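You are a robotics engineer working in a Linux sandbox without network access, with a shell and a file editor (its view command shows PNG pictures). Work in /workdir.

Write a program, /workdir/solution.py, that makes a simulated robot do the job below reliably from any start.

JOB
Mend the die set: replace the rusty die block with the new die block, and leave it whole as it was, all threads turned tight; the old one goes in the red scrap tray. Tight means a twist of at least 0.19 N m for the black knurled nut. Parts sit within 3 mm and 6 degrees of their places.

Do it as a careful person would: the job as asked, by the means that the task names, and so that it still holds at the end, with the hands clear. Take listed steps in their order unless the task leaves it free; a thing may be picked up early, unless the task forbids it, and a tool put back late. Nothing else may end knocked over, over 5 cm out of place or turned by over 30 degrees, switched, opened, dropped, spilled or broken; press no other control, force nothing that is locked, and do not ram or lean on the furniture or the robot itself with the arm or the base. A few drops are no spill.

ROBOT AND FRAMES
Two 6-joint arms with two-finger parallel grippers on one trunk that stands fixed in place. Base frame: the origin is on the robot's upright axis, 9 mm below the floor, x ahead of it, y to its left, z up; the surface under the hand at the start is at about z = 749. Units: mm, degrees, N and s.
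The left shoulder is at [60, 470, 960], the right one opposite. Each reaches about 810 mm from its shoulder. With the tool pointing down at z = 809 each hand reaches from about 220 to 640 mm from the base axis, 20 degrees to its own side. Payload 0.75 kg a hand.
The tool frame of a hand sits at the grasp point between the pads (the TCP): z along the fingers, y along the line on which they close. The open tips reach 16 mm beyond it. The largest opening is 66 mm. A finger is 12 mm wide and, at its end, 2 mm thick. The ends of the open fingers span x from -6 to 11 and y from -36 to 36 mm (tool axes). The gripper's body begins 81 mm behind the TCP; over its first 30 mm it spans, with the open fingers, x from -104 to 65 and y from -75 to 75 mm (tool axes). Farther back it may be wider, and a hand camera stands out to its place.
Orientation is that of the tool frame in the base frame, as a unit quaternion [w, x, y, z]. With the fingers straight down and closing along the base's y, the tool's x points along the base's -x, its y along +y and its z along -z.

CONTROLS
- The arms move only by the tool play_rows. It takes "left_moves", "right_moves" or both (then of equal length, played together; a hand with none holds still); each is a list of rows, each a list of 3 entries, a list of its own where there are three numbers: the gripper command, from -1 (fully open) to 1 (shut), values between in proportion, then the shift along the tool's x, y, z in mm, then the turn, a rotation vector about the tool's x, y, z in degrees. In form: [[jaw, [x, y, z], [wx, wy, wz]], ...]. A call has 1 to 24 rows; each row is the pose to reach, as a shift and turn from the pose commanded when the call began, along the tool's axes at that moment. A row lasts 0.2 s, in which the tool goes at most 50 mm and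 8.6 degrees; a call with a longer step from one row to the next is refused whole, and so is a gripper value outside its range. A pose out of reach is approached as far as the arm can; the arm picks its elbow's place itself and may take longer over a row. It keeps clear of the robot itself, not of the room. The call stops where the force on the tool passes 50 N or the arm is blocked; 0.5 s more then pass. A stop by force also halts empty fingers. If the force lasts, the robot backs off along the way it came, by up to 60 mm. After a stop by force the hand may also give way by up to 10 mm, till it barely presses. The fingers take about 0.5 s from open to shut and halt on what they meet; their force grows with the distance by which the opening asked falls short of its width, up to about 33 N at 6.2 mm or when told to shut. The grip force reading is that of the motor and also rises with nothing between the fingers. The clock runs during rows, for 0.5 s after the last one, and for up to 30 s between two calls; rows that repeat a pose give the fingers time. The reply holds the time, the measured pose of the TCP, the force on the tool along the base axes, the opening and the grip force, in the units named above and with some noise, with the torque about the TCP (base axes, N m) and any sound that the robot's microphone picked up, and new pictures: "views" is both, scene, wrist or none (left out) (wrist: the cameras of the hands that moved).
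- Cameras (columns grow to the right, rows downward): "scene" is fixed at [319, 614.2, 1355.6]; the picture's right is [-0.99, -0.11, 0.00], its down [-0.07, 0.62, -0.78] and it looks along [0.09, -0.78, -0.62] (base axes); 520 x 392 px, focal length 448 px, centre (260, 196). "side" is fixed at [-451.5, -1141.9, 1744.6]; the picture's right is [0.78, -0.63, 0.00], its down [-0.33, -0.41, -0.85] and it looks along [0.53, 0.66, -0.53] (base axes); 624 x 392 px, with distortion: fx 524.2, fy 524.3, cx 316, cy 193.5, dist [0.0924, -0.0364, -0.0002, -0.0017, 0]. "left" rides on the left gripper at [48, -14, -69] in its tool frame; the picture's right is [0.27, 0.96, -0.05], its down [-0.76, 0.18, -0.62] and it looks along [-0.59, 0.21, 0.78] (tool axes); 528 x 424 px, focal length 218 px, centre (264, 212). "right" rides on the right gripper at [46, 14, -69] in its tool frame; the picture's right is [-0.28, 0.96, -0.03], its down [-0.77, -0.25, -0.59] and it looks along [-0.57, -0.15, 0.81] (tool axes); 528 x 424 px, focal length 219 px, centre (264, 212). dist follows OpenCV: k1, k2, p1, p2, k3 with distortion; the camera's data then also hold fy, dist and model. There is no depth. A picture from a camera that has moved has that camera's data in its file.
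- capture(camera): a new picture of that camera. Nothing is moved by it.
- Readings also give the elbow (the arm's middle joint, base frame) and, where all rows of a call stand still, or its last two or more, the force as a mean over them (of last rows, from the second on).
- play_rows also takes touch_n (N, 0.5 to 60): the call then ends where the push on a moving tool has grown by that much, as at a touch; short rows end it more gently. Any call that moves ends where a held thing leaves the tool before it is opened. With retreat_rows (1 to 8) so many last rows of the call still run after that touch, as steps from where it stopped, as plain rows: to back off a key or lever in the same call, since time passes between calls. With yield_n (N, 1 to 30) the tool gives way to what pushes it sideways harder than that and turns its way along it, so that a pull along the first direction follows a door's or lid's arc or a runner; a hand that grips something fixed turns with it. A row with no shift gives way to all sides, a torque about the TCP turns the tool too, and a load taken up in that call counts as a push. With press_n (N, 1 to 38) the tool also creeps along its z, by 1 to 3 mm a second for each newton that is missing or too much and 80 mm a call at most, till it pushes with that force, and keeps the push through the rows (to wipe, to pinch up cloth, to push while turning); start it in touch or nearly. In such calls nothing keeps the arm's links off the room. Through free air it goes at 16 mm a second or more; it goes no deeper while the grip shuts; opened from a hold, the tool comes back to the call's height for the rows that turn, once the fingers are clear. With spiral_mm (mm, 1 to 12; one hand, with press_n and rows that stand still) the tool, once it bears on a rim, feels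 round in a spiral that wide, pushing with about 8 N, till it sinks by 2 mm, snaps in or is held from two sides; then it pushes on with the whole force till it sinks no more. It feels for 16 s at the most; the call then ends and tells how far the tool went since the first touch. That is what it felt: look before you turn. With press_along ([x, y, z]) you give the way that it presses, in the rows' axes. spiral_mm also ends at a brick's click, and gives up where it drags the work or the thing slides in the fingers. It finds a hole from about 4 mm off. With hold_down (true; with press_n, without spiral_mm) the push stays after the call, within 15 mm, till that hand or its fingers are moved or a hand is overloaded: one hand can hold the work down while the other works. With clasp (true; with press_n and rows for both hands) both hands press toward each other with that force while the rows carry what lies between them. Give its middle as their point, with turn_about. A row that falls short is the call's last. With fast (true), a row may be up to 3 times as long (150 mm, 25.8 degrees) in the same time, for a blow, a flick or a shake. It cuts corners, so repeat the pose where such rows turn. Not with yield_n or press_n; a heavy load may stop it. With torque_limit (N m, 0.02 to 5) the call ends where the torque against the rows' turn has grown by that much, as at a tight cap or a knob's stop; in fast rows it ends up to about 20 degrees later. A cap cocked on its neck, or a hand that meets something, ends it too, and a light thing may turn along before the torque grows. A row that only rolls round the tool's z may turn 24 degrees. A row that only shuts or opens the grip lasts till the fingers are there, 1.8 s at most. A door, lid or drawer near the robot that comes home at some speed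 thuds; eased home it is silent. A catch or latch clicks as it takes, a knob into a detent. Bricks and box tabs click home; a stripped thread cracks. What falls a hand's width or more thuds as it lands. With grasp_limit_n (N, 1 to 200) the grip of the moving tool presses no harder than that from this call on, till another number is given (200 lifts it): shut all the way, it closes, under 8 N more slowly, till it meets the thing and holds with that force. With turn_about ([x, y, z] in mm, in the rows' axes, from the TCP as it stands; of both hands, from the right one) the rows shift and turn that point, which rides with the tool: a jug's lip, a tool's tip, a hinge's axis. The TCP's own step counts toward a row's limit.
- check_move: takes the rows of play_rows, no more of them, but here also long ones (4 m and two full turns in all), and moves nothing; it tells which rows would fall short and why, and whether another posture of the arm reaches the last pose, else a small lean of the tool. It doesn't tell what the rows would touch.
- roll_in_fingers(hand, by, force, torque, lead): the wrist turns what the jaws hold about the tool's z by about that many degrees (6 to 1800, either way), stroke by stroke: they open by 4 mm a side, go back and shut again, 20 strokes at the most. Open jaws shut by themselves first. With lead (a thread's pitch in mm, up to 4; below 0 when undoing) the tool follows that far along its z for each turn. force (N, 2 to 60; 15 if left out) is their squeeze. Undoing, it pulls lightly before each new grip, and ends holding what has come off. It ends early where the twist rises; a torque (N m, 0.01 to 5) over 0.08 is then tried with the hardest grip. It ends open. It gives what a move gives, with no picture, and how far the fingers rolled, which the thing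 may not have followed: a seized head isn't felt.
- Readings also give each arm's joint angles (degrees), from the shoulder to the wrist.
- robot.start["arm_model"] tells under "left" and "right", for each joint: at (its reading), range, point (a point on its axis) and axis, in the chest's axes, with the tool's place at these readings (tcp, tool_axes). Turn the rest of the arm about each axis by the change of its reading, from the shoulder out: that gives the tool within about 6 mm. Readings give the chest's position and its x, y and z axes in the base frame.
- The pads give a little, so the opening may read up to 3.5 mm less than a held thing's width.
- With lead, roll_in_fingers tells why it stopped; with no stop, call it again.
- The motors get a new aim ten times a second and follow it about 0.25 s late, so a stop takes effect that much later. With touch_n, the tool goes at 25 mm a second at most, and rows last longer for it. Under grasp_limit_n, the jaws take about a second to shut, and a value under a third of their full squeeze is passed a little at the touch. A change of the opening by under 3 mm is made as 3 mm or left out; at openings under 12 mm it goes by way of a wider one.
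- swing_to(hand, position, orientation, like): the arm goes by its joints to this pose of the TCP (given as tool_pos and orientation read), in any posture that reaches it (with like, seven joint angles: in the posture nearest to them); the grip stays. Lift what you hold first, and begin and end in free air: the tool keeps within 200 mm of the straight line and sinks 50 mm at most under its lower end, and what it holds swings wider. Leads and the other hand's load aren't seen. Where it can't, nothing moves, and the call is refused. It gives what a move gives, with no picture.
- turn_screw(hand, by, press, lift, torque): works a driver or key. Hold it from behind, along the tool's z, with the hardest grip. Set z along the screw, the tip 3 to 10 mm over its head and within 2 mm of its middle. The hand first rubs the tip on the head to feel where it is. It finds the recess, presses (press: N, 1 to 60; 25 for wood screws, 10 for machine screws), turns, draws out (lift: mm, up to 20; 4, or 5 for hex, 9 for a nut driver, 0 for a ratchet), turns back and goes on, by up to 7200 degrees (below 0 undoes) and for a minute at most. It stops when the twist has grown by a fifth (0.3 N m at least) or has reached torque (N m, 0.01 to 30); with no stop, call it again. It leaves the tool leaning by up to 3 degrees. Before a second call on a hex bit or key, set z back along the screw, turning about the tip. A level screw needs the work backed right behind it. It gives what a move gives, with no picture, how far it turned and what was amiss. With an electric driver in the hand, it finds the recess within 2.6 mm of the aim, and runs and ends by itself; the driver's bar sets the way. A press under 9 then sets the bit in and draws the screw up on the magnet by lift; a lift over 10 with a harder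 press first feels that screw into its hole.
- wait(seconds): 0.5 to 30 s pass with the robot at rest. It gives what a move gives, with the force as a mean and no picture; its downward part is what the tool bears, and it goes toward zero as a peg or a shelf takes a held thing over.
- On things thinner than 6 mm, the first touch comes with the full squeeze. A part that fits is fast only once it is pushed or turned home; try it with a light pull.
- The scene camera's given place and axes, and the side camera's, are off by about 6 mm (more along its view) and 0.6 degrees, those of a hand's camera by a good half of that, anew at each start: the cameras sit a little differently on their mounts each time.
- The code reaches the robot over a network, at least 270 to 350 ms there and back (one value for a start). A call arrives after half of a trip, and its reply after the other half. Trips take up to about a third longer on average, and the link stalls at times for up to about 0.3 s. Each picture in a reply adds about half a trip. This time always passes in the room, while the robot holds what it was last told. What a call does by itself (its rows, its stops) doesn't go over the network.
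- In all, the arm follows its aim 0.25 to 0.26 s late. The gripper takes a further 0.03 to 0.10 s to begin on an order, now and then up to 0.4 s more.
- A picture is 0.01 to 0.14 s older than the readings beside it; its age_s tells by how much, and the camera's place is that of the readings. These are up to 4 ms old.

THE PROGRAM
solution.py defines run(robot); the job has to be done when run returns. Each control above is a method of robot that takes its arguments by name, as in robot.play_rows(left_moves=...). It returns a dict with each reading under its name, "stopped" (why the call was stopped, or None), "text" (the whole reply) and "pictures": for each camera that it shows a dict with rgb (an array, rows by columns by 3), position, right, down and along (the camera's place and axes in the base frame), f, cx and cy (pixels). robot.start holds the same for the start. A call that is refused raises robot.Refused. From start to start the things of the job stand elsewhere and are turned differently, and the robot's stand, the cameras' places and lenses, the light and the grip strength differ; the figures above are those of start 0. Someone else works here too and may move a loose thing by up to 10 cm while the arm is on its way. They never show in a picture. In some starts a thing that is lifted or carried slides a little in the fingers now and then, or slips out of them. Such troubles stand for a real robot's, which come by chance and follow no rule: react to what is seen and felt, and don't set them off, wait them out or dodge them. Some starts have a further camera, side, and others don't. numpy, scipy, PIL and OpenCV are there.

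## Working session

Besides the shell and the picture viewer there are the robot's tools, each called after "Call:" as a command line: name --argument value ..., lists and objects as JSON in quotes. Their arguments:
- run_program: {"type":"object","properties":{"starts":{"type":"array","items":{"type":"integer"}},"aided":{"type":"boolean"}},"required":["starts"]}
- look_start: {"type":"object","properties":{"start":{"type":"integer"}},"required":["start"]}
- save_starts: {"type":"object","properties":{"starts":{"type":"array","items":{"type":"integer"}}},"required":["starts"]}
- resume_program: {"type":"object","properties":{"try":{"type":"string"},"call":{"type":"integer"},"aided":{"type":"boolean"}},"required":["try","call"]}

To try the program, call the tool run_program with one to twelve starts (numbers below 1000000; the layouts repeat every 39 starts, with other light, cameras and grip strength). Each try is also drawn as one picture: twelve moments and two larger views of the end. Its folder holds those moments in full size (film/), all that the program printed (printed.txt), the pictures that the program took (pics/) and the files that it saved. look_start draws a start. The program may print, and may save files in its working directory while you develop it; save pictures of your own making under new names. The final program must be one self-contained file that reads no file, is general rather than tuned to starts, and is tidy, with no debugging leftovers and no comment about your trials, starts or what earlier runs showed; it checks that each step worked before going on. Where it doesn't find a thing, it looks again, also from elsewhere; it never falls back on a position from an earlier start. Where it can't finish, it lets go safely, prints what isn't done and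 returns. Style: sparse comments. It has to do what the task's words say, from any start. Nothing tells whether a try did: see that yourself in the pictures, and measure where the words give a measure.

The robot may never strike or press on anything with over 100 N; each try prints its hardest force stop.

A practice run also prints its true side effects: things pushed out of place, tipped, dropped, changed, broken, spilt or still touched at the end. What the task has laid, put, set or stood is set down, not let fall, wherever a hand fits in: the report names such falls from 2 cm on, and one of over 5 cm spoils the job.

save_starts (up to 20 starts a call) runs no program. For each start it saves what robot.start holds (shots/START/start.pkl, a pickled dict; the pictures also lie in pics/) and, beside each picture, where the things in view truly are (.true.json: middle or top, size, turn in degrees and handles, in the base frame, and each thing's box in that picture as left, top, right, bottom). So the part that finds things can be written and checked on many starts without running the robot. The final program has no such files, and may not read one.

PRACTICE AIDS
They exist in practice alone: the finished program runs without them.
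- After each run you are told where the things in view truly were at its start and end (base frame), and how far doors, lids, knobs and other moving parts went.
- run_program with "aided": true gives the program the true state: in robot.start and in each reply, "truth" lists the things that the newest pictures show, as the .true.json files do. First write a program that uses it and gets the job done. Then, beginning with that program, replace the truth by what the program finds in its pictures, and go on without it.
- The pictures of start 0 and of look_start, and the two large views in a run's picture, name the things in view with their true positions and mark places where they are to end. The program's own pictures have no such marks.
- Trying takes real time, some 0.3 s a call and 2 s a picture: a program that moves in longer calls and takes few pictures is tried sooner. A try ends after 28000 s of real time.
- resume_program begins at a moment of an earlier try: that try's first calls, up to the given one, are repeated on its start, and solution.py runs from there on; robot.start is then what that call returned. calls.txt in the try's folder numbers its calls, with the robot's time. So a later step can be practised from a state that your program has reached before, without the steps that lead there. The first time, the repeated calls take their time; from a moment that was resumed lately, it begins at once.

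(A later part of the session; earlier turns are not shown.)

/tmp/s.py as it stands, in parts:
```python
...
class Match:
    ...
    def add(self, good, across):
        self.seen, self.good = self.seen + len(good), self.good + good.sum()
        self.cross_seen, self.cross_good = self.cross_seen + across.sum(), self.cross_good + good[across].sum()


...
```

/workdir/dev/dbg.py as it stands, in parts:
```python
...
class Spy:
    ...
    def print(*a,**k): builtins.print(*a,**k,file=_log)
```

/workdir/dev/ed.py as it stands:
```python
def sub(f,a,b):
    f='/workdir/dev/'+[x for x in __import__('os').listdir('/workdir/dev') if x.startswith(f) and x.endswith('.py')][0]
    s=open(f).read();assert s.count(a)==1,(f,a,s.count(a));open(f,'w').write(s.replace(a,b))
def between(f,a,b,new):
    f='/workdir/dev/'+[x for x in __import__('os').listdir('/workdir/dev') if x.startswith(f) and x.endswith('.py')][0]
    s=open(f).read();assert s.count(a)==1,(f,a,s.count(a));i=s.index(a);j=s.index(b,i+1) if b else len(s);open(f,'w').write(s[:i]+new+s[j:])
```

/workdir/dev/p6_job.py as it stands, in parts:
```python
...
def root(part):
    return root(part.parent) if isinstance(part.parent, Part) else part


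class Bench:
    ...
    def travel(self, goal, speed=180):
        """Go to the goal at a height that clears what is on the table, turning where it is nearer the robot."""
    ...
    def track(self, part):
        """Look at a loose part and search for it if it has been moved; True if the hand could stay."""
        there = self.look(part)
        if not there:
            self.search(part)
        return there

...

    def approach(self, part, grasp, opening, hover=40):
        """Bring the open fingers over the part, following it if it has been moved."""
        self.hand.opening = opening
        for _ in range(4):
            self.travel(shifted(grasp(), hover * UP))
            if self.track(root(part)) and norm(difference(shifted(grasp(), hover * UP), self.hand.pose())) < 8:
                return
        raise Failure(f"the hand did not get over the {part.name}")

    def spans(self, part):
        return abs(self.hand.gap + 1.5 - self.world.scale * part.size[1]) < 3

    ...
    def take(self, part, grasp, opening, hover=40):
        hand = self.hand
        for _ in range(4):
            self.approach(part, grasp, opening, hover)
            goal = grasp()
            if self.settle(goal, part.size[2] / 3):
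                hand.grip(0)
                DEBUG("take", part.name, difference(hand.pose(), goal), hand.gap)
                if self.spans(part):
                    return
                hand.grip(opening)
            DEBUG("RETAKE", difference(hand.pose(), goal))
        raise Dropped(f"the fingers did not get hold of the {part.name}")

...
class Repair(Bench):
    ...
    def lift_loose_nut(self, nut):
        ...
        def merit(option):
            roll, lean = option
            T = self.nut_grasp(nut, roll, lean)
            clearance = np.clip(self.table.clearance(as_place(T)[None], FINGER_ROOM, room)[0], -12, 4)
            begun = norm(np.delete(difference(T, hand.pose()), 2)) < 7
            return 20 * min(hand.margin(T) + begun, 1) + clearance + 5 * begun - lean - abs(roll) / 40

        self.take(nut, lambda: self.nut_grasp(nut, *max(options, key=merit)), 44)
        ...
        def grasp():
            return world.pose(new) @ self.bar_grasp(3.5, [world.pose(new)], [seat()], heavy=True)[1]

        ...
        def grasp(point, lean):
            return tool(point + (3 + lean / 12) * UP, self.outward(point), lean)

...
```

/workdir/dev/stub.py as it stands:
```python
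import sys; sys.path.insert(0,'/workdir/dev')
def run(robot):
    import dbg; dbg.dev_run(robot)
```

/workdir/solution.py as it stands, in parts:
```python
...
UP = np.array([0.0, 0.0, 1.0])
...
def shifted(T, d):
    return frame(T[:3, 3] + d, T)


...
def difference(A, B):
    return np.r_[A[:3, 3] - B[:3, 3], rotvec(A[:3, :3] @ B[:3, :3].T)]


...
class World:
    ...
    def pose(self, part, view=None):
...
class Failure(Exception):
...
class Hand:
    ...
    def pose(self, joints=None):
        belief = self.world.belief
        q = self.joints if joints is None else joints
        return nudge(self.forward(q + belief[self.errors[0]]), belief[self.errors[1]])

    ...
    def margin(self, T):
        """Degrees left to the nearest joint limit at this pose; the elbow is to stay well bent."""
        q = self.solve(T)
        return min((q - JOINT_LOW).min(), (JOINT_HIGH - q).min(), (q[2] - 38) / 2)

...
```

View /tmp/m.png

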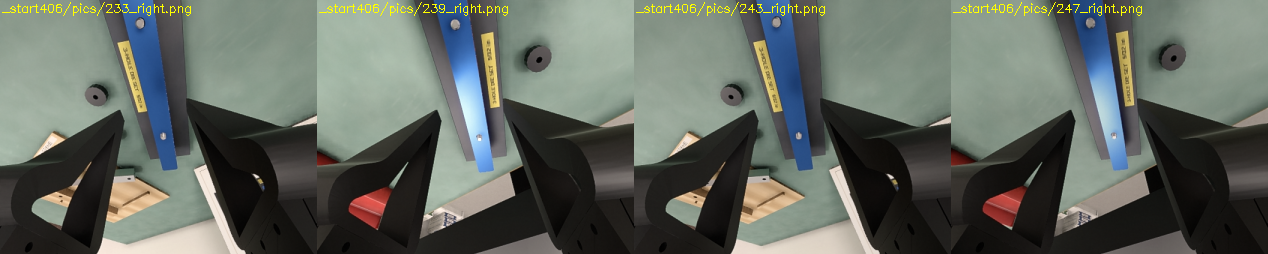

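```bash
cd /workdir/dev && grep -n "approach(" p*.py dbg.py && cat > /tmp/e.py <<'E'
from ed import *
between('p6','    def approach(self','    def spans(self','''    def approach(self, part, grasp, opening, hover):
        """Bring the open fingers over the part, following it if it has been moved; gives the tool's goal."""
        self.hand.opening = opening
        for _ in range(4):
            chosen = inv(self.world.pose(part)) @ grasp()
            self.travel(shifted(self.world.pose(part) @ chosen, hover * UP))
            if self.track(root(part)):
                for goal in (grasp(), self.world.pose(part) @ chosen):
                    if norm(difference(shifted(goal, hover * UP), self.hand.pose())) < 8:
                        return goal
        raise Failure(f"the hand did not get over the {part.name}")

''')
sub('p6','''            self.approach(part, grasp, opening, hover)
            goal = grasp()
''','''            goal = self.approach(part, grasp, opening, hover)
''')
sub('p6','''            begun = norm(np.delete(difference(T, hand.pose()), 2)) < 7
            return 20 * min(hand.margin(T) + begun, 1) + clearance + 5 * begun - lean - abs(roll) / 40
''','''            return 20 * min(hand.margin(T), 1) + clearance - lean - abs(roll) / 40
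''')
E
PYTHONPATH=. python /tmp/e.py; sed -n 226,245p p6_job.py; cd .. && cp dev/stub.py solution.py; cat dev/ed.py
```

```text
p6_job.py:228:    def approach(self, part, grasp, opening, hover=40):
p6_job.py:262:            self.approach(part, grasp, opening, hover)
        return max(options, key=lambda option: option[0])

    def approach(self, part, grasp, opening, hover):
        """Bring the open fingers over the part, following it if it has been moved; gives the tool's goal."""
        self.hand.opening = opening
        for _ in range(4):
            chosen = inv(self.world.pose(part)) @ grasp()
            self.travel(shifted(self.world.pose(part) @ chosen, hover * UP))
            if self.track(root(part)):
                for goal in (grasp(), self.world.pose(part) @ chosen):
                    if norm(difference(shifted(goal, hover * UP), self.hand.pose())) < 8:
                        return goal
        raise Failure(f"the hand did not get over the {part.name}")

    def spans(self, part):
        return abs(self.hand.gap + 1.5 - self.world.scale * part.size[1]) < 3

    def settle(self, goal, leeway=0.0):
        """Bring the fingertips to the goal, or up to leeway higher if they land on something; False if not."""
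        hand = self.hand
def sub(f,a,b):
    f='/workdir/dev/'+[x for x in __import__('os').listdir('/workdir/dev') if x.startswith(f) and x.endswith('.py')][0]
    s=open(f).read();assert s.count(a)==1,(f,a,s.count(a));open(f,'w').write(s.replace(a,b))
def between(f,a,b,new):
    f='/workdir/dev/'+[x for x in __import__('os').listdir('/workdir/dev') if x.startswith(f) and x.endswith('.py')][0]
    s=open(f).read();assert s.count(a)==1,(f,a,s.count(a));i=s.index(a);j=s.index(b,i+1) if b else len(s);open(f,'w').write(s[:i]+new+s[j:])
```

Call:
run_program --starts '[406,412,413,414,415,416,417,418,419,420,421,422]'

```text
start 406: the program ran to its end; ended at 1388 s after 833 calls; force stops 0; side effects: none; picture: runs/041_start406/film.png
truly, at the start (base frame, mm): die set sole middle [415.0, -47.0, 762.0], turned -46.0 degrees; new die block middle [400.0, -312.0, 754.0], turned 48.0 degrees; blue retainer middle [415.0, -47.0, 779.0], turned -46.0 degrees; black knurled nut middle [380.0, -10.0, 790.0], turned 62.0 degrees; black knurled nut middle [451.0, -84.0, 791.0], turned -128.0 degrees; rusty die block middle [415.0, -47.0, 752.0], turned -46.0 degrees; red scrap tray top [408.0, 251.0, 739.0], turned -99.0 degrees; red scrap tray middle [408.0, 251.0, 752.0], turned -99.0 degrees; spares board middle [460.0, -353.0, 745.0], turned -90.0 degrees; die set leaflet middle [660.0, 55.0, 868.0], turned -95.0 degrees
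truly, at the end (base frame, mm): die set sole middle [415.0, -46.0, 762.0], turned -47.0 degrees; new die block middle [415.0, -46.0, 752.0], turned -47.0 degrees; punch pin middle [485.0, -120.0, 760.0], turned -85.0 degrees; blue retainer middle [415.0, -46.0, 779.0], turned -47.0 degrees; black knurled nut middle [380.0, -9.0, 790.0], turned -33.0 degrees; black knurled nut middle [449.0, -83.0, 790.0], turned 144.0 degrees; rusty die block middle [409.0, 247.0, 746.0], turned -8.0 degrees; red scrap tray top [408.0, 251.0, 739.0], turned -99.0 degrees; spares board middle [460.0, -353.0, 745.0], turned -90.0 degrees; red scrap tray middle [408.0, 251.0, 752.0], turned -99.0 degrees

start 412: the program ran to its end; ended at 1148 s after 691 calls; force stops 0; side effects: none; picture: runs/041_start412/film.png
truly, at the start (base frame, mm): die set sole middle [423.0, -131.0, 774.0], turned -47.0 degrees; new die block middle [485.0, -405.0, 763.0], turned 114.0 degrees; blue retainer middle [423.0, -131.0, 791.0], turned -47.0 degrees; black knurled nut middle [389.0, -93.0, 804.0], turned 152.0 degrees; black knurled nut middle [458.0, -168.0, 803.0], turned -31.0 degrees; rusty die block middle [423.0, -131.0, 764.0], turned -47.0 degrees; red scrap tray top [486.0, 242.0, 751.0], turned -117.0 degrees; spares board middle [372.0, -450.0, 757.0], turned -95.0 degrees; die set leaflet middle [712.0, -259.0, 880.0], turned -89.0 degrees; red scrap tray middle [486.0, 242.0, 764.0], turned -117.0 degrees
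truly, at the end (base frame, mm): die set sole middle [412.0, -139.0, 774.0], turned -47.0 degrees; new die block middle [412.0, -139.0, 764.0], turned -48.0 degrees; punch pin middle [411.0, -139.0, 772.0], turned -50.0 degrees; punch pin middle [480.0, -214.0, 772.0], turned -52.0 degrees; blue retainer middle [411.0, -139.0, 791.0], turned 132.0 degrees; black knurled nut middle [377.0, -101.0, 802.0], turned 24.0 degrees; black knurled nut middle [446.0, -176.0, 802.0], turned 131.0 degrees; rusty die block middle [487.0, 239.0, 758.0], turned -27.0 degrees; red scrap tray top [486.0, 242.0, 751.0], turned -117.0 degrees; spares board middle [372.0, -450.0, 757.0], turned -95.0 degrees; red scrap tray middle [486.0, 242.0, 764.0], turned -117.0 degrees

start 413: the program ran to its end; ended at 1625 s after 933 calls; force stops 0; side effects: none; picture: runs/041_start413/film.png
truly, at the start (base frame, mm): die set sole middle [380.0, 5.0, 768.0], turned -85.0 degrees; new die block middle [510.0, -183.0, 760.0], turned -112.0 degrees; punch pin middle [390.0, -97.0, 766.0], turned -85.0 degrees; blue retainer middle [380.0, 5.0, 786.0], turned -85.0 degrees; black knurled nut middle [375.0, 56.0, 797.0], turned -85.0 degrees; black knurled nut middle [385.0, -46.0, 799.0], turned -126.0 degrees; rusty die block middle [380.0, 5.0, 758.0], turned -85.0 degrees; red scrap tray top [552.0, 372.0, 746.0], turned -96.0 degrees; spares board middle [468.0, -301.0, 752.0], turned -61.0 degrees
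truly, at the end (base frame, mm): die set sole middle [378.0, 10.0, 768.0], turned -82.0 degrees; new die block middle [379.0, 9.0, 758.0], turned -82.0 degrees; punch pin middle [394.0, -92.0, 766.0], turned -104.0 degrees; blue retainer middle [378.0, 10.0, 786.0], turned 98.0 degrees; black knurled nut middle [371.0, 61.0, 797.0], turned 59.0 degrees; black knurled nut middle [386.0, -41.0, 797.0], turned 142.0 degrees; rusty die block middle [555.0, 368.0, 753.0], turned -6.0 degrees; red scrap tray top [552.0, 372.0, 746.0], turned -96.0 degrees; spares board middle [468.0, -301.0, 752.0], turned -61.0 degrees; red scrap tray middle [552.0, 372.0, 758.0], turned -96.0 degrees

start 414: the program ran to its end; ended at 1074 s after 630 calls; force stops 0; side effects: none; picture: runs/041_start414/film.png
truly, at the start (base frame, mm): die set sole middle [425.0, -33.0, 759.0], turned -108.0 degrees; new die block middle [526.0, -357.0, 752.0], turned 6.0 degrees; blue retainer middle [425.0, -33.0, 777.0], turned -108.0 degrees; black knurled nut middle [442.0, 16.0, 789.0], turned -113.0 degrees; black knurled nut middle [409.0, -82.0, 789.0], turned 178.0 degrees; rusty die block middle [425.0, -33.0, 749.0], turned -108.0 degrees; red scrap tray top [536.0, 248.0, 736.0], turned -68.0 degrees; spares board middle [521.0, -389.0, 743.0], turned -97.0 degrees; red scrap tray middle [536.0, 248.0, 749.0], turned -68.0 degrees; die set leaflet middle [770.0, -52.0, 865.0], turned -85.0 degrees
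truly, at the end (base frame, mm): die set sole middle [423.0, -41.0, 759.0], turned -106.0 degrees; new die block middle [423.0, -42.0, 749.0], turned -107.0 degrees; punch pin middle [393.0, -140.0, 757.0], turned -92.0 degrees; blue retainer middle [423.0, -41.0, 777.0], turned -106.0 degrees; black knurled nut middle [437.0, 8.0, 788.0], turned 119.0 degrees; black knurled nut middle [408.0, -91.0, 788.0], turned 50.0 degrees; rusty die block middle [539.0, 246.0, 744.0], turned 22.0 degrees; red scrap tray top [536.0, 248.0, 736.0], turned -68.0 degrees; spares board middle [521.0, -389.0, 743.0], turned -97.0 degrees; red scrap tray middle [536.0, 248.0, 749.0], turned -68.0 degrees

start 415: the program ran to its end; ended at 1270 s after 759 calls; force stops 0; side effects: none; picture: runs/041_start415/film.png
truly, at the start (base frame, mm): die set sole middle [443.0, -140.0, 769.0], turned -129.0 degrees; new die block middle [373.0, -425.0, 762.0], turned 142.0 degrees; punch pin middle [443.0, -140.0, 767.0], turned -129.0 degrees; punch pin middle [380.0, -217.0, 767.0], turned -129.0 degrees; blue retainer middle [443.0, -140.0, 786.0], turned -129.0 degrees; black knurled nut middle [475.0, -101.0, 797.0], turned -38.0 degrees; black knurled nut middle [412.0, -178.0, 798.0], turned -11.0 degrees; rusty die block middle [443.0, -140.0, 760.0], turned -129.0 degrees; red scrap tray top [477.0, 203.0, 747.0], turned -66.0 degrees; red scrap tray middle [477.0, 203.0, 760.0], turned -66.0 degrees; spares board middle [341.0, -450.0, 753.0], turned -114.0 degrees; die set leaflet middle [668.0, -195.0, 876.0], turned -93.0 degrees
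truly, at the end (base frame, mm): die set sole middle [445.0, -141.0, 769.0], turned -129.0 degrees; new die block middle [446.0, -141.0, 760.0], turned -129.0 degrees; punch pin middle [509.0, -63.0, 767.0], turned -109.0 degrees; punch pin middle [445.0, -141.0, 767.0], turned -134.0 degrees; punch pin middle [383.0, -219.0, 767.0], turned -118.0 degrees; blue retainer middle [445.0, -141.0, 786.0], turned -129.0 degrees; black knurled nut middle [477.0, -102.0, 797.0], turned 147.0 degrees; black knurled nut middle [414.0, -180.0, 797.0], turned -68.0 degrees; rusty die block middle [478.0, 200.0, 754.0], turned -156.0 degrees; red scrap tray top [477.0, 203.0, 747.0], turned -66.0 degrees; spares board middle [341.0, -450.0, 753.0], turned -114.0 degrees; red scrap tray middle [477.0, 203.0, 760.0], turned -66.0 degrees

start 416: the program ran to its end; ended at 994 s after 586 calls; force stops 0; side effects: none; picture: runs/041_start416/film.png
truly, at the start (base frame, mm): die set sole middle [433.0, -126.0, 771.0], turned -62.0 degrees; new die block middle [412.0, -333.0, 754.0], turned -170.0 degrees; punch pin middle [385.0, -35.0, 769.0], turned -62.0 degrees; blue retainer middle [433.0, -126.0, 788.0], turned -62.0 degrees; black knurled nut middle [409.0, -81.0, 800.0], turned 100.0 degrees; black knurled nut middle [457.0, -171.0, 801.0], turned 65.0 degrees; rusty die block middle [433.0, -126.0, 761.0], turned -62.0 degrees; red scrap tray top [509.0, 220.0, 748.0], turned -74.0 degrees; red scrap tray middle [509.0, 220.0, 761.0], turned -74.0 degrees; spares board middle [454.0, -448.0, 754.0], turned -80.0 degrees; die set leaflet middle [703.0, -110.0, 877.0], turned -81.0 degrees
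truly, at the end (base frame, mm): die set sole middle [431.0, -122.0, 771.0], turned -64.0 degrees; new die block middle [431.0, -122.0, 761.0], turned -64.0 degrees; punch pin middle [386.0, -30.0, 769.0], turned -86.0 degrees; punch pin middle [431.0, -122.0, 769.0], turned -144.0 degrees; punch pin middle [477.0, -214.0, 769.0], turned -83.0 degrees; blue retainer middle [431.0, -122.0, 788.0], turned -64.0 degrees; black knurled nut middle [409.0, -76.0, 800.0], turned -47.0 degrees; black knurled nut middle [454.0, -168.0, 800.0], turned -9.0 degrees; rusty die block middle [509.0, 220.0, 755.0], turned 16.0 degrees; red scrap tray top [508.0, 222.0, 748.0], turned -74.0 degrees; spares board middle [454.0, -448.0, 754.0], turned -80.0 degrees; red scrap tray middle [508.0, 222.0, 761.0], turned -74.0 degrees

start 417: the program ran to its end; ended at 1065 s after 617 calls; force stops 0; side effects: none; picture: runs/041_start417/film.png
truly, at the start (base frame, mm): die set sole middle [398.0, -84.0, 773.0], turned -108.0 degrees; new die block middle [575.0, -329.0, 763.0], turned 177.0 degrees; punch pin middle [432.0, 22.0, 771.0], turned -108.0 degrees; punch pin middle [398.0, -84.0, 771.0], turned -108.0 degrees; punch pin middle [364.0, -190.0, 771.0], turned -108.0 degrees; blue retainer middle [398.0, -84.0, 792.0], turned -108.0 degrees; black knurled nut middle [415.0, -31.0, 805.0], turned 150.0 degrees; black knurled nut middle [381.0, -137.0, 806.0], turned 50.0 degrees; rusty die block middle [398.0, -84.0, 762.0], turned -108.0 degrees; red scrap tray top [490.0, 143.0, 749.0], turned -105.0 degrees; red scrap tray middle [490.0, 143.0, 762.0], turned -105.0 degrees
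truly, at the end (base frame, mm): die set sole middle [403.0, -91.0, 773.0], turned -109.0 degrees; new die block middle [403.0, -91.0, 762.0], turned -109.0 degrees; punch pin middle [439.0, 15.0, 771.0], turned -113.0 degrees; punch pin middle [403.0, -91.0, 771.0], turned -125.0 degrees; punch pin middle [367.0, -196.0, 771.0], turned -121.0 degrees; blue retainer middle [402.0, -91.0, 792.0], turned -109.0 degrees; black knurled nut middle [421.0, -38.0, 804.0], turned 7.0 degrees; black knurled nut middle [385.0, -144.0, 804.0], turned -52.0 degrees; rusty die block middle [489.0, 142.0, 756.0], turned -15.0 degrees; red scrap tray top [490.0, 143.0, 749.0], turned -105.0 degrees; spares board middle [474.0, -436.0, 755.0], turned -83.0 degrees; red scrap tray middle [490.0, 143.0, 762.0], turned -105.0 degrees

start 418: the program ran to its end; ended at 1062 s after 630 calls; force stops 0; side effects: none; picture: runs/041_start418/film.png
truly, at the start (base frame, mm): die set sole middle [452.0, -39.0, 776.0], turned -65.0 degrees; new die block middle [404.0, -340.0, 767.0], turned -116.0 degrees; blue retainer middle [452.0, -39.0, 794.0], turned -65.0 degrees; black knurled nut middle [429.0, 9.0, 806.0], turned -65.0 degrees; black knurled nut middle [474.0, -88.0, 806.0], turned -3.0 degrees; rusty die block middle [452.0, -39.0, 765.0], turned -65.0 degrees; red scrap tray top [412.0, 243.0, 752.0], turned -82.0 degrees; red scrap tray middle [412.0, 243.0, 765.0], turned -82.0 degrees
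truly, at the end (base frame, mm): die set sole middle [444.0, -39.0, 776.0], turned -65.0 degrees; new die block middle [444.0, -39.0, 765.0], turned -65.0 degrees; punch pin middle [490.0, -136.0, 774.0], turned -82.0 degrees; blue retainer middle [443.0, -39.0, 794.0], turned -65.0 degrees; black knurled nut middle [421.0, 10.0, 806.0], turned -173.0 degrees; black knurled nut middle [467.0, -87.0, 806.0], turned -37.0 degrees; rusty die block middle [410.0, 242.0, 760.0], turned -172.0 degrees; red scrap tray top [412.0, 243.0, 752.0], turned -82.0 degrees; spares board middle [505.0, -373.0, 759.0], turned -72.0 degrees; red scrap tray middle [412.0, 243.0, 766.0], turned -82.0 degrees

start 419: the program ran to its end; ended at 846 s after 473 calls; force stops 0; side effects: none; picture: runs/041_start419/film.png
truly, at the start (base frame, mm): die set sole middle [434.0, -109.0, 775.0], turned -118.0 degrees; new die block middle [404.0, -382.0, 767.0], turned 13.0 degrees; punch pin middle [386.0, -200.0, 773.0], turned -118.0 degrees; blue retainer middle [434.0, -109.0, 792.0], turned -118.0 degrees; black knurled nut middle [458.0, -63.0, 803.0], turned -118.0 degrees; black knurled nut middle [410.0, -154.0, 804.0], turned -68.0 degrees; rusty die block middle [434.0, -109.0, 765.0], turned -118.0 degrees; red scrap tray top [468.0, 224.0, 752.0], turned -98.0 degrees; spares board middle [485.0, -383.0, 758.0], turned -81.0 degrees; red scrap tray middle [468.0, 224.0, 765.0], turned -98.0 degrees
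truly, at the end (base frame, mm): die set sole middle [389.0, -126.0, 775.0], turned -106.0 degrees; new die block middle [466.0, -85.0, 764.0], turned 55.0 degrees; punch pin middle [347.0, 59.0, 763.0], turned -96.0 degrees; punch pin middle [337.0, -44.0, 763.0], turned -96.0 degrees; punch pin middle [327.0, -146.0, 763.0], turned -96.0 degrees; blue retainer middle [473.0, -145.0, 752.0], turned -113.0 degrees; black knurled nut middle [500.0, -223.0, 755.0], turned 71.0 degrees; black knurled nut middle [542.0, -164.0, 755.0], turned -166.0 degrees; rusty die block middle [337.0, -44.0, 755.0], turned -96.0 degrees; red scrap tray top [468.0, 224.0, 752.0], turned -98.0 degrees; spares board middle [485.0, -383.0, 758.0], turned -81.0 degrees; red scrap tray middle [468.0, 224.0, 765.0], turned -98.0 degrees
FAILED fit_new_block 461 Failure('the new die block would not go onto its seat')

start 420: the program ran to its end; ended at 1052 s after 613 calls; force stops 0; side effects: none; picture: runs/041_start420/film.png
truly, at the start (base frame, mm): die set sole middle [442.0, 10.0, 758.0], turned -32.0 degrees; new die block middle [564.0, -308.0, 751.0], turned 65.0 degrees; blue retainer middle [442.0, 10.0, 775.0], turned -32.0 degrees; black knurled nut middle [399.0, 37.0, 786.0], turned -32.0 degrees; black knurled nut middle [485.0, -17.0, 787.0], turned 179.0 degrees; rusty die block middle [442.0, 10.0, 748.0], turned -32.0 degrees; red scrap tray top [436.0, 199.0, 735.0], turned -83.0 degrees; red scrap tray middle [436.0, 199.0, 748.0], turned -83.0 degrees; die set leaflet middle [757.0, -30.0, 864.0], turned -86.0 degrees
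truly, at the end (base frame, mm): die set sole middle [434.0, 5.0, 758.0], turned -34.0 degrees; new die block middle [434.0, 5.0, 748.0], turned -34.0 degrees; punch pin middle [518.0, -52.0, 756.0], turned -28.0 degrees; blue retainer middle [434.0, 4.0, 775.0], turned 146.0 degrees; black knurled nut middle [392.0, 33.0, 786.0], turned 155.0 degrees; black knurled nut middle [476.0, -24.0, 786.0], turned 77.0 degrees; rusty die block middle [437.0, 197.0, 742.0], turned 7.0 degrees; red scrap tray top [436.0, 199.0, 735.0], turned -83.0 degrees; spares board middle [537.0, -397.0, 741.0], turned -44.0 degrees; red scrap tray middle [436.0, 199.0, 748.0], turned -83.0 degrees

start 421: the program ran to its end; ended at 817 s after 446 calls; force stops 0; side effects: none; picture: runs/041_start421/film.png
truly, at the start (base frame, mm): die set sole middle [474.0, -38.0, 767.0], turned -122.0 degrees; new die block middle [480.0, -307.0, 758.0], turned -168.0 degrees; punch pin middle [531.0, 51.0, 765.0], turned -122.0 degrees; punch pin middle [474.0, -38.0, 765.0], turned -122.0 degrees; punch pin middle [417.0, -128.0, 765.0], turned -122.0 degrees; blue retainer middle [474.0, -38.0, 785.0], turned -122.0 degrees; black knurled nut middle [503.0, 7.0, 798.0], turned 86.0 degrees; black knurled nut middle [446.0, -83.0, 797.0], turned -122.0 degrees; rusty die block middle [474.0, -38.0, 757.0], turned -122.0 degrees; red scrap tray top [404.0, 273.0, 744.0], turned -86.0 degrees; red scrap tray middle [404.0, 273.0, 757.0], turned -86.0 degrees; spares board middle [510.0, -332.0, 750.0], turned -105.0 degrees; die set leaflet middle [747.0, -16.0, 872.0], turned -86.0 degrees
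truly, at the end (base frame, mm): die set sole middle [419.0, -149.0, 767.0], turned 176.0 degrees; new die block middle [444.0, -563.0, 747.0], turned 175.0 degrees; punch pin middle [510.0, -81.0, 755.0], turned 164.0 degrees; punch pin middle [407.0, -52.0, 755.0], turned 164.0 degrees; punch pin middle [305.0, -23.0, 755.0], turned 164.0 degrees; blue retainer middle [429.0, -486.0, 744.0], turned 158.0 degrees; black knurled nut middle [344.0, -210.0, 747.0], turned -133.0 degrees; black knurled nut middle [331.0, -275.0, 747.0], turned -133.0 degrees; rusty die block middle [408.0, -52.0, 747.0], turned 164.0 degrees; red scrap tray top [404.0, 273.0, 744.0], turned -86.0 degrees; red scrap tray middle [404.0, 273.0, 757.0], turned -86.0 degrees; spares board middle [510.0, -332.0, 750.0], turned -105.0 degrees
FAILED fit_new_block 434 Failure('the new die block would not go onto its seat')

start 422: the program ran to its end; ended at 1229 s after 757 calls; force stops 0; side effects: none; picture: runs/041_start422/film.png
truly, at the start (base frame, mm): die set sole middle [457.0, -200.0, 770.0], turned -136.0 degrees; new die block middle [330.0, -460.0, 762.0], turned 164.0 degrees; punch pin middle [380.0, -275.0, 768.0], turned -136.0 degrees; blue retainer middle [457.0, -200.0, 788.0], turned -136.0 degrees; black knurled nut middle [495.0, -163.0, 800.0], turned -136.0 degrees; black knurled nut middle [418.0, -237.0, 800.0], turned -136.0 degrees; rusty die block middle [457.0, -200.0, 759.0], turned -136.0 degrees; red scrap tray top [582.0, 158.0, 746.0], turned -53.0 degrees; spares board middle [370.0, -542.0, 753.0], turned -100.0 degrees; die set leaflet middle [712.0, -237.0, 875.0], turned -95.0 degrees; red scrap tray middle [582.0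, 158.0, 759.0], turned -53.0 degrees
truly, at the end (base frame, mm): die set sole middle [456.0, -204.0, 770.0], turned -127.0 degrees; new die block middle [456.0, -205.0, 759.0], turned -127.0 degrees; punch pin middle [392.0, -291.0, 768.0], turned -117.0 degrees; blue retainer middle [456.0, -204.0, 788.0], turned -127.0 degrees; black knurled nut middle [488.0, -161.0, 800.0], turned -70.0 degrees; black knurled nut middle [424.0, -247.0, 800.0], turned -36.0 degrees; rusty die block middle [583.0, 157.0, 754.0], turned 36.0 degrees; red scrap tray top [582.0, 158.0, 746.0], turned -53.0 degrees; spares board middle [370.0, -542.0, 753.0], turned -100.0 degrees
```

```bash
cd /workdir && python dev/summ.py 041 260; for s in 419 421; do echo "#### $s"; f=$(ls runs/041_start$s/log.txt runs/041_start$s/*/log.txt 2>/dev/null | head -1); awk '/== take_apart done/{p=1} p' $f | cut -c1-200 | head -60; done
```

```text
start406 [30, 175, 42, 40, 91, 35, 303, 37, 80] lines 8 on 2 snug ['1920', '1920']
      716:FOUND die set [13, -2, 0, 0, 0, 1]; 769:LOST die; 769:STOP; 769:SHORT; 769:FOUND die set [-34, -34, 0, 0, 0, 3]; 788:LOST die; 788:FOUND die set [-15, -15, 0, 0, 0, 0]; 811:LOST die; 811:FOUND die set [-12, -13, 0, 0, 0, 0]
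start412 [21, 150, 36, 46, 77, 50, 270, 39, 2] lines 8 on 2 snug ['1740', '1720', '1740']
      334:TEXT 342 stopped in row 4 (right hand): the held thing left; 334:STOP; 334:DROPPED; 346:SITS retainer None 7 91 False ; 349:SITS retainer 0 4 157 False ; 351:SITS retainer 60 42 111 False ; 650:FOUND die set [10, 3, 0, 0, 0, 2]
start413 [33, 169, 39, 130, 82, 49, 336, 75, 20] lines 14 on 2 snug ['1940', '1940', '1960']
      457:TEXT 464 stopped in row 8 (right hand): the held thing left; 457:STOP; 457:DROPPED; 468:SITS retainer None 0 0 False ; 470:SITS retainer 0 9 141 False ; 472:SITS retainer 60 5 86 False ; 598:LOST die; 666:SITS nut None 49 67 True ; 832:LOST die; 832:FOUND 
start414 [30, 124, 32, 44, 86, 30, 226, 40, 18] lines 8 on 2 snug ['1340', '1320', '1340']
      572:FOUND die set [2, -16, 0, 0, 0, -2]
start415 [31, 159, 55, 39, 76, 49, 294, 38, 18] lines 8 on 2 snug ['1920', '1920']
      198:TEXT 199 stopped in row 5 (right hand): the held thing left; 198:STOP; 198:DROPPED; 203:SITS retainer None 47 116 True ; 205:SITS retainer 0 12 149 True ; 207:SITS retainer 60 0 96 True ; 364:TEXT 372 stopped in row 5 (right hand): the held thing left; 364
start416 [34, 110, 35, 47, 73, 26, 208, 37, 16] lines 8 on 2 snug ['1340', '1360', '1340']
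start417 [33, 113, 36, 50, 75, 33, 214, 44, 19] lines 8 on 2 snug ['1340', '1360']
      311:LOST retainer; 311:FOUND retainer [51, 50, 0, 0, 0, -1]; 554:FOUND die set [-13, 6, 0, 0, 0, 1]
start418 [37, 153, 41, 43, 83, 28, 187, 39, 19] lines 8 on 2 snug ['1220', '1200', '1220']
      572:FOUND die set [9, -5, 0, 0, 0, 1]
start419 [30, 141, 38] lines 20 on 0 snug []
start420 [41, 133, 40, 45, 76, 22, 196, 31, 29] lines 8 on 2 snug ['1280', '1320']
start421 [29, 175, 38] lines 15 on 0 snug []
      360:SHORT
start422 [59, 173, 39, 33, 73, 26, 291, 46, 17] lines 8 on 2 snug ['1760', '1200', '1760']
      549:SITS nut None 50 67 True ; 694:SITS nut None 46 67 True 
#### 419
== take_apart done: call 209 t 378 k 0.956
   f213 new:230/236(x120/120) 
   f217 new:235/238(x120/120) 
slot [1.45 2.16] [ 403.24 -376.94   13.72]
   f221 new:177/181(x92/92) 
take new die block [-0.43 -0.05 -0.63 -0.13 -0.02 -0.22] 20.7
   f228 new:100/101(x50/50) [-0.06 -0.02 -0.48 -0.03  0.07 -0.15]
   f228 die:24/24(x0/0) 
   f230 new:100/101(x50/50) [-0.06 -0.02 -0.51  0.03  0.11 -0.15]
   f230 die:47/66(x0/0) 
  line [-1.25 -0.65 -3.97 -0.69  0.21  0.06] [ 0.11  0.06 -0.11]
  enter 4.5 [-2.4 -0.9  0.7]
   f238 new:96/102(x49/50) [-0.08 -0.03 -0.48  0.03 -0.   -0.16]
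   f238 die:77/78(x4/4) 
  line [-0.81 -0.45 -3.83 -0.39 -0.49  0.34] [ 0.02 -0.13 -0.36]
  enter -1.6 [-1.4  0.9  4.8]
  enter 4.5 [-7.  -9.  -2.1]
  seat [ 0.04 -0.95  1.77 -0.18  0.33  0.1 ] [-0.5 -1.4  6. ]
  seat [ 0.25 -0.99  1.64 -0.23  0.    0.09] [ 0.5  0.8 15. ]
  seat [ 0.27 -1.    1.53 -0.   -0.11  0.09] [-0.3  1.2 17.6]
   f250 new:100/102(x50/50) [-0.1  -0.03 -0.47  0.04 -0.07 -0.12]
   f250 die:22/23(x0/0) 
   f252 new:98/101(x50/50) [-0.09 -0.04 -0.49  0.07 -0.02 -0.1 ]
   f252 die:43/66(x1/1) 
  line [-0.76 -0.61 -4.54 -0.57  0.91 -0.1 ] [ 0.07 -0.05  0.06]
  enter -1.9 [-9.2 -9.   4.7]
  enter -1.5 [-7.1 -7.1  5.5]
  enter -1.6 [-8.7 -9.2  6. ]
  enter -1.5 [ 0.1  0.1 11.2]
  enter 7.3 [-1.7 -0.9 -1.4]
   f261 new:97/102(x50/50) [-0.21 -0.04 -0.5   0.03 -0.99 -0.04]
   f261 die:78/78(x4/4) 
  line [-0.71 -1.15 -3.94 -0.39  0.18  0.11] [-0.1   0.01 -0.06]
  enter -2.3 [3.  3.1 4.9]
  enter -1.8 [-10.   -9.6   3.1]
  enter -1.6 [3.5 2.3 7.7]
  enter 5.4 [-0.2 -0.8 -0.8]
  seat [ 0.14 -1.25  1.78 -0.41 -0.23 -0.08] [-3.6 -5.3  6.1]
  seat [ 0.68 -0.91  1.62  0.03 -0.05 -0.07] [-9.2 -9.3 12.5]
  seat [ 0.67 -0.81  1.62  0.03 -0.05 -0.07] [ -9.2 -11.2  13.8]
   f278 new:99/102(x50/50) [-0.25 -0.03 -0.6   0.02 -1.3   0.02]
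   f278 die:23/23(x0/0) 
   f280 new:98/102(x50/50) [-0.24 -0.03 -0.64  0.01 -1.24  0.06]
   f280 die:52/63(x1/1) 
  line [-0.13 -0.52 -4.36 -0.02 -0.07  0.04] [-0.09 -0.26  0.  ]
  enter 4.8 [-7.1 -7.3 -1.5]
   f289 new:97/102(x50/50) [-0.24 -0.04 -0.65  0.01 -1.16  0.09]
   f289 die:77/77(x2/2) 
  line [-0.56 -1.69 -4.58 -0.51 -0.09 -0.28] [-0.28  0.02  0.43]
  enter -2.1 [-10.8 -11.    7.2]
  enter -2.1 [-7.3 -6.4  6.4]
  enter 4.8 [6.3 5.2 1.1]
  seat [ 0.6  -0.37  2.25 -0.18  0.28 -0.  ] [-0.4 -0.3 12.6]
  seat [ 0.7  -0.39  2.23 -0.21  0.11 -0.01] [-2.8 -4.5 18.5]
  seat [ 0.73 -0.34  2.11  0.07 -0.26 -0.03] [-2.  -3.6 20.3]
   f302 new:98/102(x50/50) [-0.27 -0.05 -0.73  0.04 -1.25  0.09]
   f302 die:23/23(x0/0) 
   f304 new:99/102(x50/50) [-0.27 -0.06 -0.72  0.06 -1.29  0.09]
   f304 die:51/65(x1/1) 
  line [-1.06 -0.71 -3.3  -0.12  0.41  0.05] [ 0.11  0.07 -0.11]
#### 421
== take_apart done: call 242 t 434 k 0.988
   f246 new:238/238(x120/120) 
   f250 new:238/238(x120/120) 
slot [0. 0.] [ 481.58 -302.61 -168.71]
   f254 new:190/190(x92/92) 
take new die block [-0.82 -0.43 -0.84 -0.18  0.29 -0.51] 21.6
   f267 new:93/96(x46/47) [-0.04 -0.02  0.15  0.13 -0.02  0.07]
   f267 die:84/85(x10/11) 
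   f269 new:94/97(x47/48) [-0.   -0.05  0.15  0.21  0.02  0.08]
   f269 die:75/75(x6/6) 
  line [-1.36 -1.15 -5.32 -0.2   0.02  0.2 ] [-0.    0.02 -0.2 ]
  enter 3.2 [-0.6 -0.4  0.8]
   f275 new:94/97(x47/48) [-0.   -0.06  0.14  0.25 -0.01  0.09]
   f275 die:90/116(x6/6) 
  line [-1.04 -1.3  -6.16 -0.34 -0.27  0.07] [-0.13 -0.15 -0.  ]
  enter 3.5 [-7.6 -8.1 -0.9]
  seat [ 0.72  0.25  2.   -0.28  0.03 -0.15] [2.4 1.2 8.5]
  seat [ 1.55  0.84  1.91  0.17 -0.22 -0.04] [ 2.1  3.8 11.6]
  seat [ 1.66  0.83  1.92  0.28 -0.33 -0.05] [ 5.1  3.3 13.4]
   f286 new:95/97(x47/48) [ 0.05 -0.08  0.17  0.35  0.67  0.14]
   f286 die:76/76(x6/6) 
   f287 new:95/97(x47/48) [ 0.08 -0.09  0.13  0.44  0.75  0.17]
   f287 die:76/76(x6/6) 
  line [-1.26 -0.78 -6.59 -0.46 -0.13 -0.09] [ 0.04 -0.17  0.07]
  enter 5.3 [-7.1 -5.9 -0.5]
   f295 new:95/97(x47/48) [ 0.09 -0.1   0.1   0.48  0.78  0.19]
   f295 die:114/115(x7/7) 
  line [-1.21 -0.96 -4.58 -0.32  0.1  -0.02] [ 0.01 -0.01  0.01]
  enter 2.3 [0.7 0.9 0.5]
  enter 4.6 [ 0.2 -0.4 -1.4]
  seat [ 0.79  0.7   1.93 -0.07 -0.23 -0.06] [2.7 1.1 9. ]
  seat [ 0.89  0.6   1.83 -0.07 -0.23 -0.06] [ 2.7  3.7 15.1]
  seat [ 0.99  0.6   1.83 -0.06 -0.23 -0.06] [ 3.6  3.1 14.3]
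   f306 new:94/96(x47/48) [ 0.15 -0.11  0.11  0.54  1.18  0.22]
   f306 die:77/78(x7/7) 
   f308 new:94/96(x47/48) [ 0.18 -0.12  0.07  0.6   1.25  0.25]
   f308 die:74/75(x6/6) 
  line [-0.36  0.35 -3.86 -0.03 -0.02  0.08] [ 0.15 -0.33 -0.15]
  enter 3.5 [-6.5 -4.9 -0.3]
   f317 new:95/96(x47/48) [ 0.19 -0.13  0.07  0.61  1.27  0.26]
   f317 die:114/115(x7/7) 
  line [-1.04 -0.77 -4.76 -0.26  0.21  0.07] [ 0.03 -0.09 -0.08]
  enter 4.0 [-3.2 -3.  -0.4]
  seat [ 0.76 -0.39  2.14  0.34 -0.13 -0.03] [2.8 2.5 7.6]
  seat [ 1.11  0.41  2.01 -0.12 -0.23 -0.26] [-12.7 -13.    5.7]
  seat [ 1.22  0.51  2.02 -0.   -0.23 -0.26] [-1.4 -0.8 12.2]
   f327 new:95/96(x47/48) [ 0.25 -0.14  0.07  0.66  1.68  0.29]
   f327 die:79/80(x7/8) 
   f329 new:95/96(x47/48) [ 0.27 -0.15  0.04  0.71  1.75  0.31]
   f329 die:75/75(x6/6) 
  line [-1.02 -0.67 -4.47 -0.33  0.18  0.18] [ 0.04 -0.04 -0.2 ]
  enter 6.2 [-6.8 -6.  -1.4]
   f336 new:96/97(x47/48) [ 0.27 -0.15  0.02  0.72  1.76  0.32]
   f336 die:113/114(x7/7) 
  line [-1.59 -1.6  -3.63 -0.12 -0.14  0.02] [-0.05  0.24  0.01]
  enter -2.0 [-7.1 -7.3  5.5]
  enter -1.6 [-1.1 -0.9  4.1]
  enter 7.4 [-3.2 -3.5 -1.1]
  seat [-0.83 -0.55  1.69 -0.37  0.46  0.13] [-4.4 -3.7  7.7]
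  seat [ 3.02  2.    1.7   0.52 -0.71  0.12] [ 1.9  3.1 14.2]
```

```bash
cd /workdir && cat dev/dbg.py; cat dev/stub.py
```

```text
import os,pickle,builtins,traceback
def DEBUG(*a): print(*a)
for _f in sorted(os.listdir('/workdir/dev')):
    if _f[0]=='p' and _f[1].isdigit() and _f.endswith('.py'): exec(compile(open('/workdir/dev/'+_f).read(),'/workdir/dev/'+_f,'exec'))
np.set_printoptions(precision=2,suppress=True,linewidth=200)
class Fake: pass
def draw(view,found,text='',im=None):
    if im is None: im=cv2.resize(view.rgb[...,::-1],None,fx=2,fy=2,interpolation=cv2.INTER_CUBIC)
    for m in found.values():
        for at,good in m.marks:
            for u,g in zip(at,good): cv2.circle(im,(int(2*u[0]+1),int(2*u[1]+1)),1,(0,255,255) if g else (0,0,255),-1)
    cv2.putText(im,text,(4,40),0,.7,(255,0,255),2)
    return im
def tr(r,name): return [(*[int(c) for c in t['centre']],int(t['yaw']),t['tilt']) for t in r.get('truth') or [] if t['name']==name and 'centre' in t]
def TRUTH(hand,name): return tr(S.reply,{'nut':'black knurled nut','die set':'die set sole','retainer':'blue retainer','scrap tray':'red scrap tray'}.get(name,name))
S=Fake();S.view=None;S.n=0;S.calls=0;S.time=0;S.job=None;S.done=set();INJECT=[]
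def SHOW(view,part,found):
    if view is not S.view: S.view,S.im=view,None;S.n=S.calls
    S.im=draw(view,found,im=S.im);cv2.imwrite(f'f{S.n:03d}.jpg',S.im)
    w=S.job.world;pickle.dump((view.rgb,view.f,{(p.name,i):w.to_camera(view,p) for i,p in enumerate(w.parts)}),open(f'v{S.n:03d}.pkl','wb'))
    print(f'   f{S.n:03d}',' '.join(f'{p.name.split()[0]}:{m.good}/{m.seen}'+(f'(x{m.cross_good}/{m.cross_seen})' if not p.round else '') for p,m in found.items() if m.seen),w.belief[part] if part.parent is not None else '')
def CHECK(job,name):
    rb=job.left.robot;views=job.views;job.views=[];job.left.robot=job.right.robot=None
    pickle.dump((job,S.calls),open(f'ck_{name}.pkl','wb'));job.views=views;job.left.robot=job.right.robot=rb
    print(f'== {name} done: call {S.calls} t {S.time:.0f} k {job.world.scale:.3f}')
class Spy:
    def __init__(s,r): s.r=r;s.start=r.start;s.Refused=r.Refused;s.t=open('trace.txt','w',buffering=1)
    def __getattr__(s,n):
        def f(**k):
            o=S.reply=getattr(s.r,n)(**k);S.calls+=1;S.time=o.get('time',S.time)
            for l in o['text'].split('\n'):
                if any(x in l for x in('sound','heard','thud','click','crack','left the','slip')): print('  TEXT',S.calls,l[:200])
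            for name in('left','right'):
                if name+'_moves' in k and S.job:
                    h=getattr(S.job,name);rows=k[name+'_moves'];c=h.command@frame(rows[-1][1],rot(rows[-1][2]))
                    w,x,y,z=o[name+'_orientation'];m=frame(o[name+'_tool_pos'],Rotation.from_quat([x,y,z,w]).as_matrix());q=h.inverse(m)
                    who='<'.join(fr.name for fr in traceback.extract_stack()[::-1][2:6])
                    builtins.print(S.calls,name[0],f'n{len(rows)} j{rows[-1][0]:.1f}','p',m[:3,3].round(1),'q',q.round(1),'q-c',wrap(q-h.inverse(c)),'sag',h.sag,'g',o[name+'_finger_gap'],o[name+'_finger_force'],'F',o[name+'_ft_force'],'M',o[name+'_moment'],who,file=s.t)
                    if o['stopped'] or 'short' in o['text']: builtins.print('   !!',o['stopped'],'|',[l for l in o['text'].split('\n') if 'short' in l],file=s.t)
            if n=='play_rows' and S.job and S.job.hand and S.job.hand.load is not None and [fr.name for fr in traceback.extract_stack()][-5:-3]==['lift','move']:
                h=S.job.hand;key=(S.step,h.load.name.split()[0])
                if key in INJECT and (S.step,id(h.load)) not in S.done:
                    S.done.add((S.step,id(h.load)));print('TEXT injected slip',key);z=[[0,0,0],[0,0,0]];j=1-2*(o[h.name+'_finger_gap']+7)/66
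                    o=s.r.play_rows(**{h.name+'_moves':[[j,*z]]*5+[[1,*z]]*6});S.calls+=1
            return o
        return f
def dev_run(robot,resume=None,until=None):
    robot=Spy(robot);steps=["survey","take_apart","fit_new_block","move_pins","fit_retainer","screw_nuts_on","scrap_old_block","put_set_back"]
    if resume:
        job,S.calls=pickle.load(open(f'/workdir/runs/{resume[0]}/ck_{resume[1]}.pkl','rb'));job.left.robot=job.right.robot=robot;steps=steps[steps.index(resume[1])+1:]
        for a,b in[(job.sole,make_sole()),(job.retainer,make_retainer()),(job.tray,make_tray()),(job.new,make_block('n',GREYS,STEEL,True)),(job.old,make_block('o',BROWNS,RUST,False))]+[(p,make_pin()) for p in job.pins]+[(p,make_nut()) for p in job.nuts]: a.outlines,a.solids=b.outlines,b.solids
        if 'fit_retainer' not in steps: job.retainer.outlines[1:]=stud_tips()
    else: job=Repair(robot)
    S.job=job
    try:
        for st in steps:
            S.step=st;getattr(job,st)();CHECK(job,st)
            if st==until:break
    except Exception as e:
        print(traceback.format_exc());builtins.print('FAILED',st,S.calls,repr(e))
        if not until: job.give_up()
if 'runs' in os.getcwd():
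    _log=open('log.txt','w',buffering=1)
    def print(*a,**k): builtins.print(*a,**k,file=_log)
import sys; sys.path.insert(0,'/workdir/dev')
def run(robot):
    import dbg; dbg.dev_run(robot)
```

```bash
cd /workdir && cat > /tmp/st.py <<'E'
import glob,re,numpy as np,collections
res=collections.defaultdict(list)
for f in sorted(glob.glob('runs/0[234]*_start*/log.txt')):
    if int(f[5:8])<28: continue
    part=None;seq=[]
    def flush():
        global seq
        if seq: res[part].append((f[5:-8],seq))
        seq=[]
    for l in open(f):
        if l.startswith('take '): flush();part=l.split('[')[0][5:].strip()
        elif l.startswith('  seat'):
            a=[float(x) for x in re.findall(r'-?\d+\.\d*',l)];seq.append((a[2],a[-1]))
        else: flush()
for p,v in res.items():
    z=np.array([s[-1][0] for _,s in v]);print(p,len(z),np.percentile(z,[0,5,25,50,75,95,100]).round(1))
    print('  hist',np.histogram(z,[-9,-2,-1,-.5,0,.5,1,1.5,2,2.5,3,4,6,10,50])[0])
    seen=set()
    for n,s in v:
        if len(s)>1 and n not in seen: print('   ',n,s);seen.add(n)
E
python /tmp/st.py; grep -E "^(24[3-8]|27[3-6]) " runs/041_start419/trace.txt | cut -c1-260; grep -n "seat" runs/041_start419/log.txt | awk '{print $5,$6}' | tr '\n' ';'
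```

```text
new die block 83 [-0.2  0.1  0.5  0.8  1.4  2.2  7.7]
  hist [ 0  0  0  1 23 25 15  9  8  0  1  0  1  0]
    033_start201 [(2.25, 6.1), (2.14, 5.9), (2.14, 10.9)]
    033_start212 [(1.51, 4.7), (1.52, 12.7), (1.42, 12.5)]
    035_start215 [(1.75, 3.9), (0.77, 10.5)]
    035_start217 [(1.53, 5.5), (1.02, 9.3)]
    035_start218 [(1.49, 8.2), (1.36, 6.5)]
    041_start413 [(1.72, 7.7), (1.73, 8.6), (1.72, 10.5)]
    041_start419 [(1.77, 6.0), (1.64, 15.0), (1.53, 17.6)]
    041_start421 [(2.0, 8.5), (1.91, 11.6), (1.92, 13.4)]
punch pin 192 [-2.  -1.5 -1.  -0.7 -0.4  0.1  1.4]
  hist [ 1 48 85 38 16  3  1  0  0  0  0  0  0  0]
retainer 67 [-0.7 -0.4  0.1  0.4  0.7  1.4  2.1]
  hist [ 0  0  2 11 30 16  5  1  2  0  0  0  0  0]
    028_start112 [(1.97, 9.0), (1.09, 16.4)]
    028_start90 [(2.06, 14.5), (2.07, 14.7), (2.08, 16.1)]
    038_start228 [(2.26, 9.9), (1.52, 18.6), (1.53, 17.7)]
243 r n2 j1.0 p [ 392.7 -123.   806.9] q [ 46.7  36.2  86.1  -1.5  57.2 150.6] q-c [ 0.02  1.29  0.13 -0.52 -0.13  0.39] sag [ 0.03  1.33  0.06 -0.48  0.03  0.27] g 20.7 32.7 F [-1.7, -2.1, -5.6] M [0.25, -0.18, 0.0] follow<aim<line_up<fit_on
244 r n6 j1.0 p [ 392.3 -123.4  804.6] q [ 46.7  36.5  86.1  -1.3  57.1 150.4] q-c [-0.02 -0.58  0.08 -0.31 -0.03  0.2 ] sag [ 0.03  1.33  0.06 -0.48  0.04  0.35] g 20.7 33.0 F [-1.4, 0.9, 4.8] M [-0.41, 0.31, -0.02] follow<lower<enter<fit_on
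245 r n24 j1.0 p [ 390.8 -125.1  798.5] q [ 46.7  37.2  86.   -1.6  57.3 150.2] q-c [-0.09  0.18  0.02 -0.69 -0.1   0.15] sag [ 0.03  1.33  0.06 -0.48  0.04  0.35] g 20.7 33.2 F [-7.0, -9.0, -2.1] M [0.19, -0.35, 0.08] follow<enter<fit_on<mount_new_block
246 r n7 j1.0 p [ 391.7 -124.2  774.5] q [ 46.9  39.7  86.9  -2.1  53.2 150.6] q-c [-0.24 -0.13 -0.57 -0.23  1.16 -0.15] sag [ 0.03  1.33  0.06 -0.48  0.04  0.35] g 20.7 33.3 F [-0.5, -1.4, 6.0] M [-0.22, 0.23, -0.03] follow<move<fit_on<mount_new_block
247 r n2 j1.0 p [ 391.9 -124.2  774.4] q [ 47.   39.6  87.   -2.4  53.  150.9] q-c [-0.2  -0.31 -0.48 -0.51  1.51  0.04] sag [-0.01  1.23 -0.01 -0.44  0.66  0.27] g 20.7 33.5 F [0.5, 0.8, 15.0] M [-0.61, 0.22, -0.05] follow<move<fit_on<mount_new_block
248 r n2 j1.0 p [ 391.9 -124.2  774.3] q [ 46.9  39.5  87.3  -2.3  52.6 150.8] q-c [-0.05 -0.48 -0.23 -0.7   1.45  0.19] sag [-0.02  1.18 -0.02 -0.49  0.97  0.26] g 20.7 33.3 F [-0.3, 1.2, 17.6] M [-0.83, 0.3, -0.04] follow<move<fit_on<mount_new_block
273 r n24 j1.0 p [ 389.1 -127.1  797.3] q [ 46.8  36.2  88.2  -1.7  54.8 150.5] q-c [ 0.04  0.23 -0.01 -0.7  -0.08  0.4 ] sag [-0.06  1.6   0.05 -0.4   0.24  0.17] g 20.7 33.0 F [-0.2, -0.8, -0.8] M [0.09, -0.23, -0.02] follow<enter<fit_on<mount_new_block
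274 r n7 j1.0 p [ 390.7 -125.4  774.2] q [ 46.9  38.9  88.6  -2.2  51.2 150.8] q-c [-0.1  -0.13 -0.3  -1.04  1.02  0.81] sag [-0.06  1.6   0.05 -0.4   0.24  0.17] g 20.7 32.9 F [-3.6, -5.3, 6.1] M [0.11, 0.16, -0.04] follow<move<fit_on<mount_new_block
275 r n2 j1.0 p [ 391.2 -125.1  774. ] q [ 46.7  38.9  88.6  -1.6  51.  150.3] q-c [-0.03 -0.3   0.56 -0.73  1.    0.44] sag [-0.03  1.45  0.07 -0.6   0.42  0.32] g 20.7 32.5 F [-9.2, -9.3, 12.5] M [-0.88, 0.28, -0.01] follow<move<fit_on<mount_new_block
276 r n2 j1.0 p [ 391.2 -125.   774. ] q [ 46.7  38.9  88.6  -1.6  51.  150.3] q-c [-0.31 -0.36  0.56 -0.61  1.11  0.12] sag [-0.07  1.4   0.08 -0.61  0.52  0.31] g 20.7 33.1 F [-9.2, -11.2, 13.8] M [-0.66, 0.52, 0.07] follow<move<fit_on<mount_new_block
-0.95 1.77;-0.99 1.64;-1. 1.53;-1.25 1.78;-0.91 1.62;-0.81 1.62;-0.37 2.25;-0.39 2.23;-0.34 2.11;-0.58 2.4;-0.65 2.43;-0.65 2.43;2.17 -0.55;1.94 -0.21;-0.25 2.15;-0.25 1.95;-0.25 1.95;-0.3 1.83;-0.55 2.14;-0.55 2.14;-0.55 2.14;-0.88 1.97;-0.96 1.88;-0.96 1.88;-0.09 2.38;0.01 2.38;-0.03 2.25;SOLE_TOP, RETAINER_SEAT;would not;block would;
```

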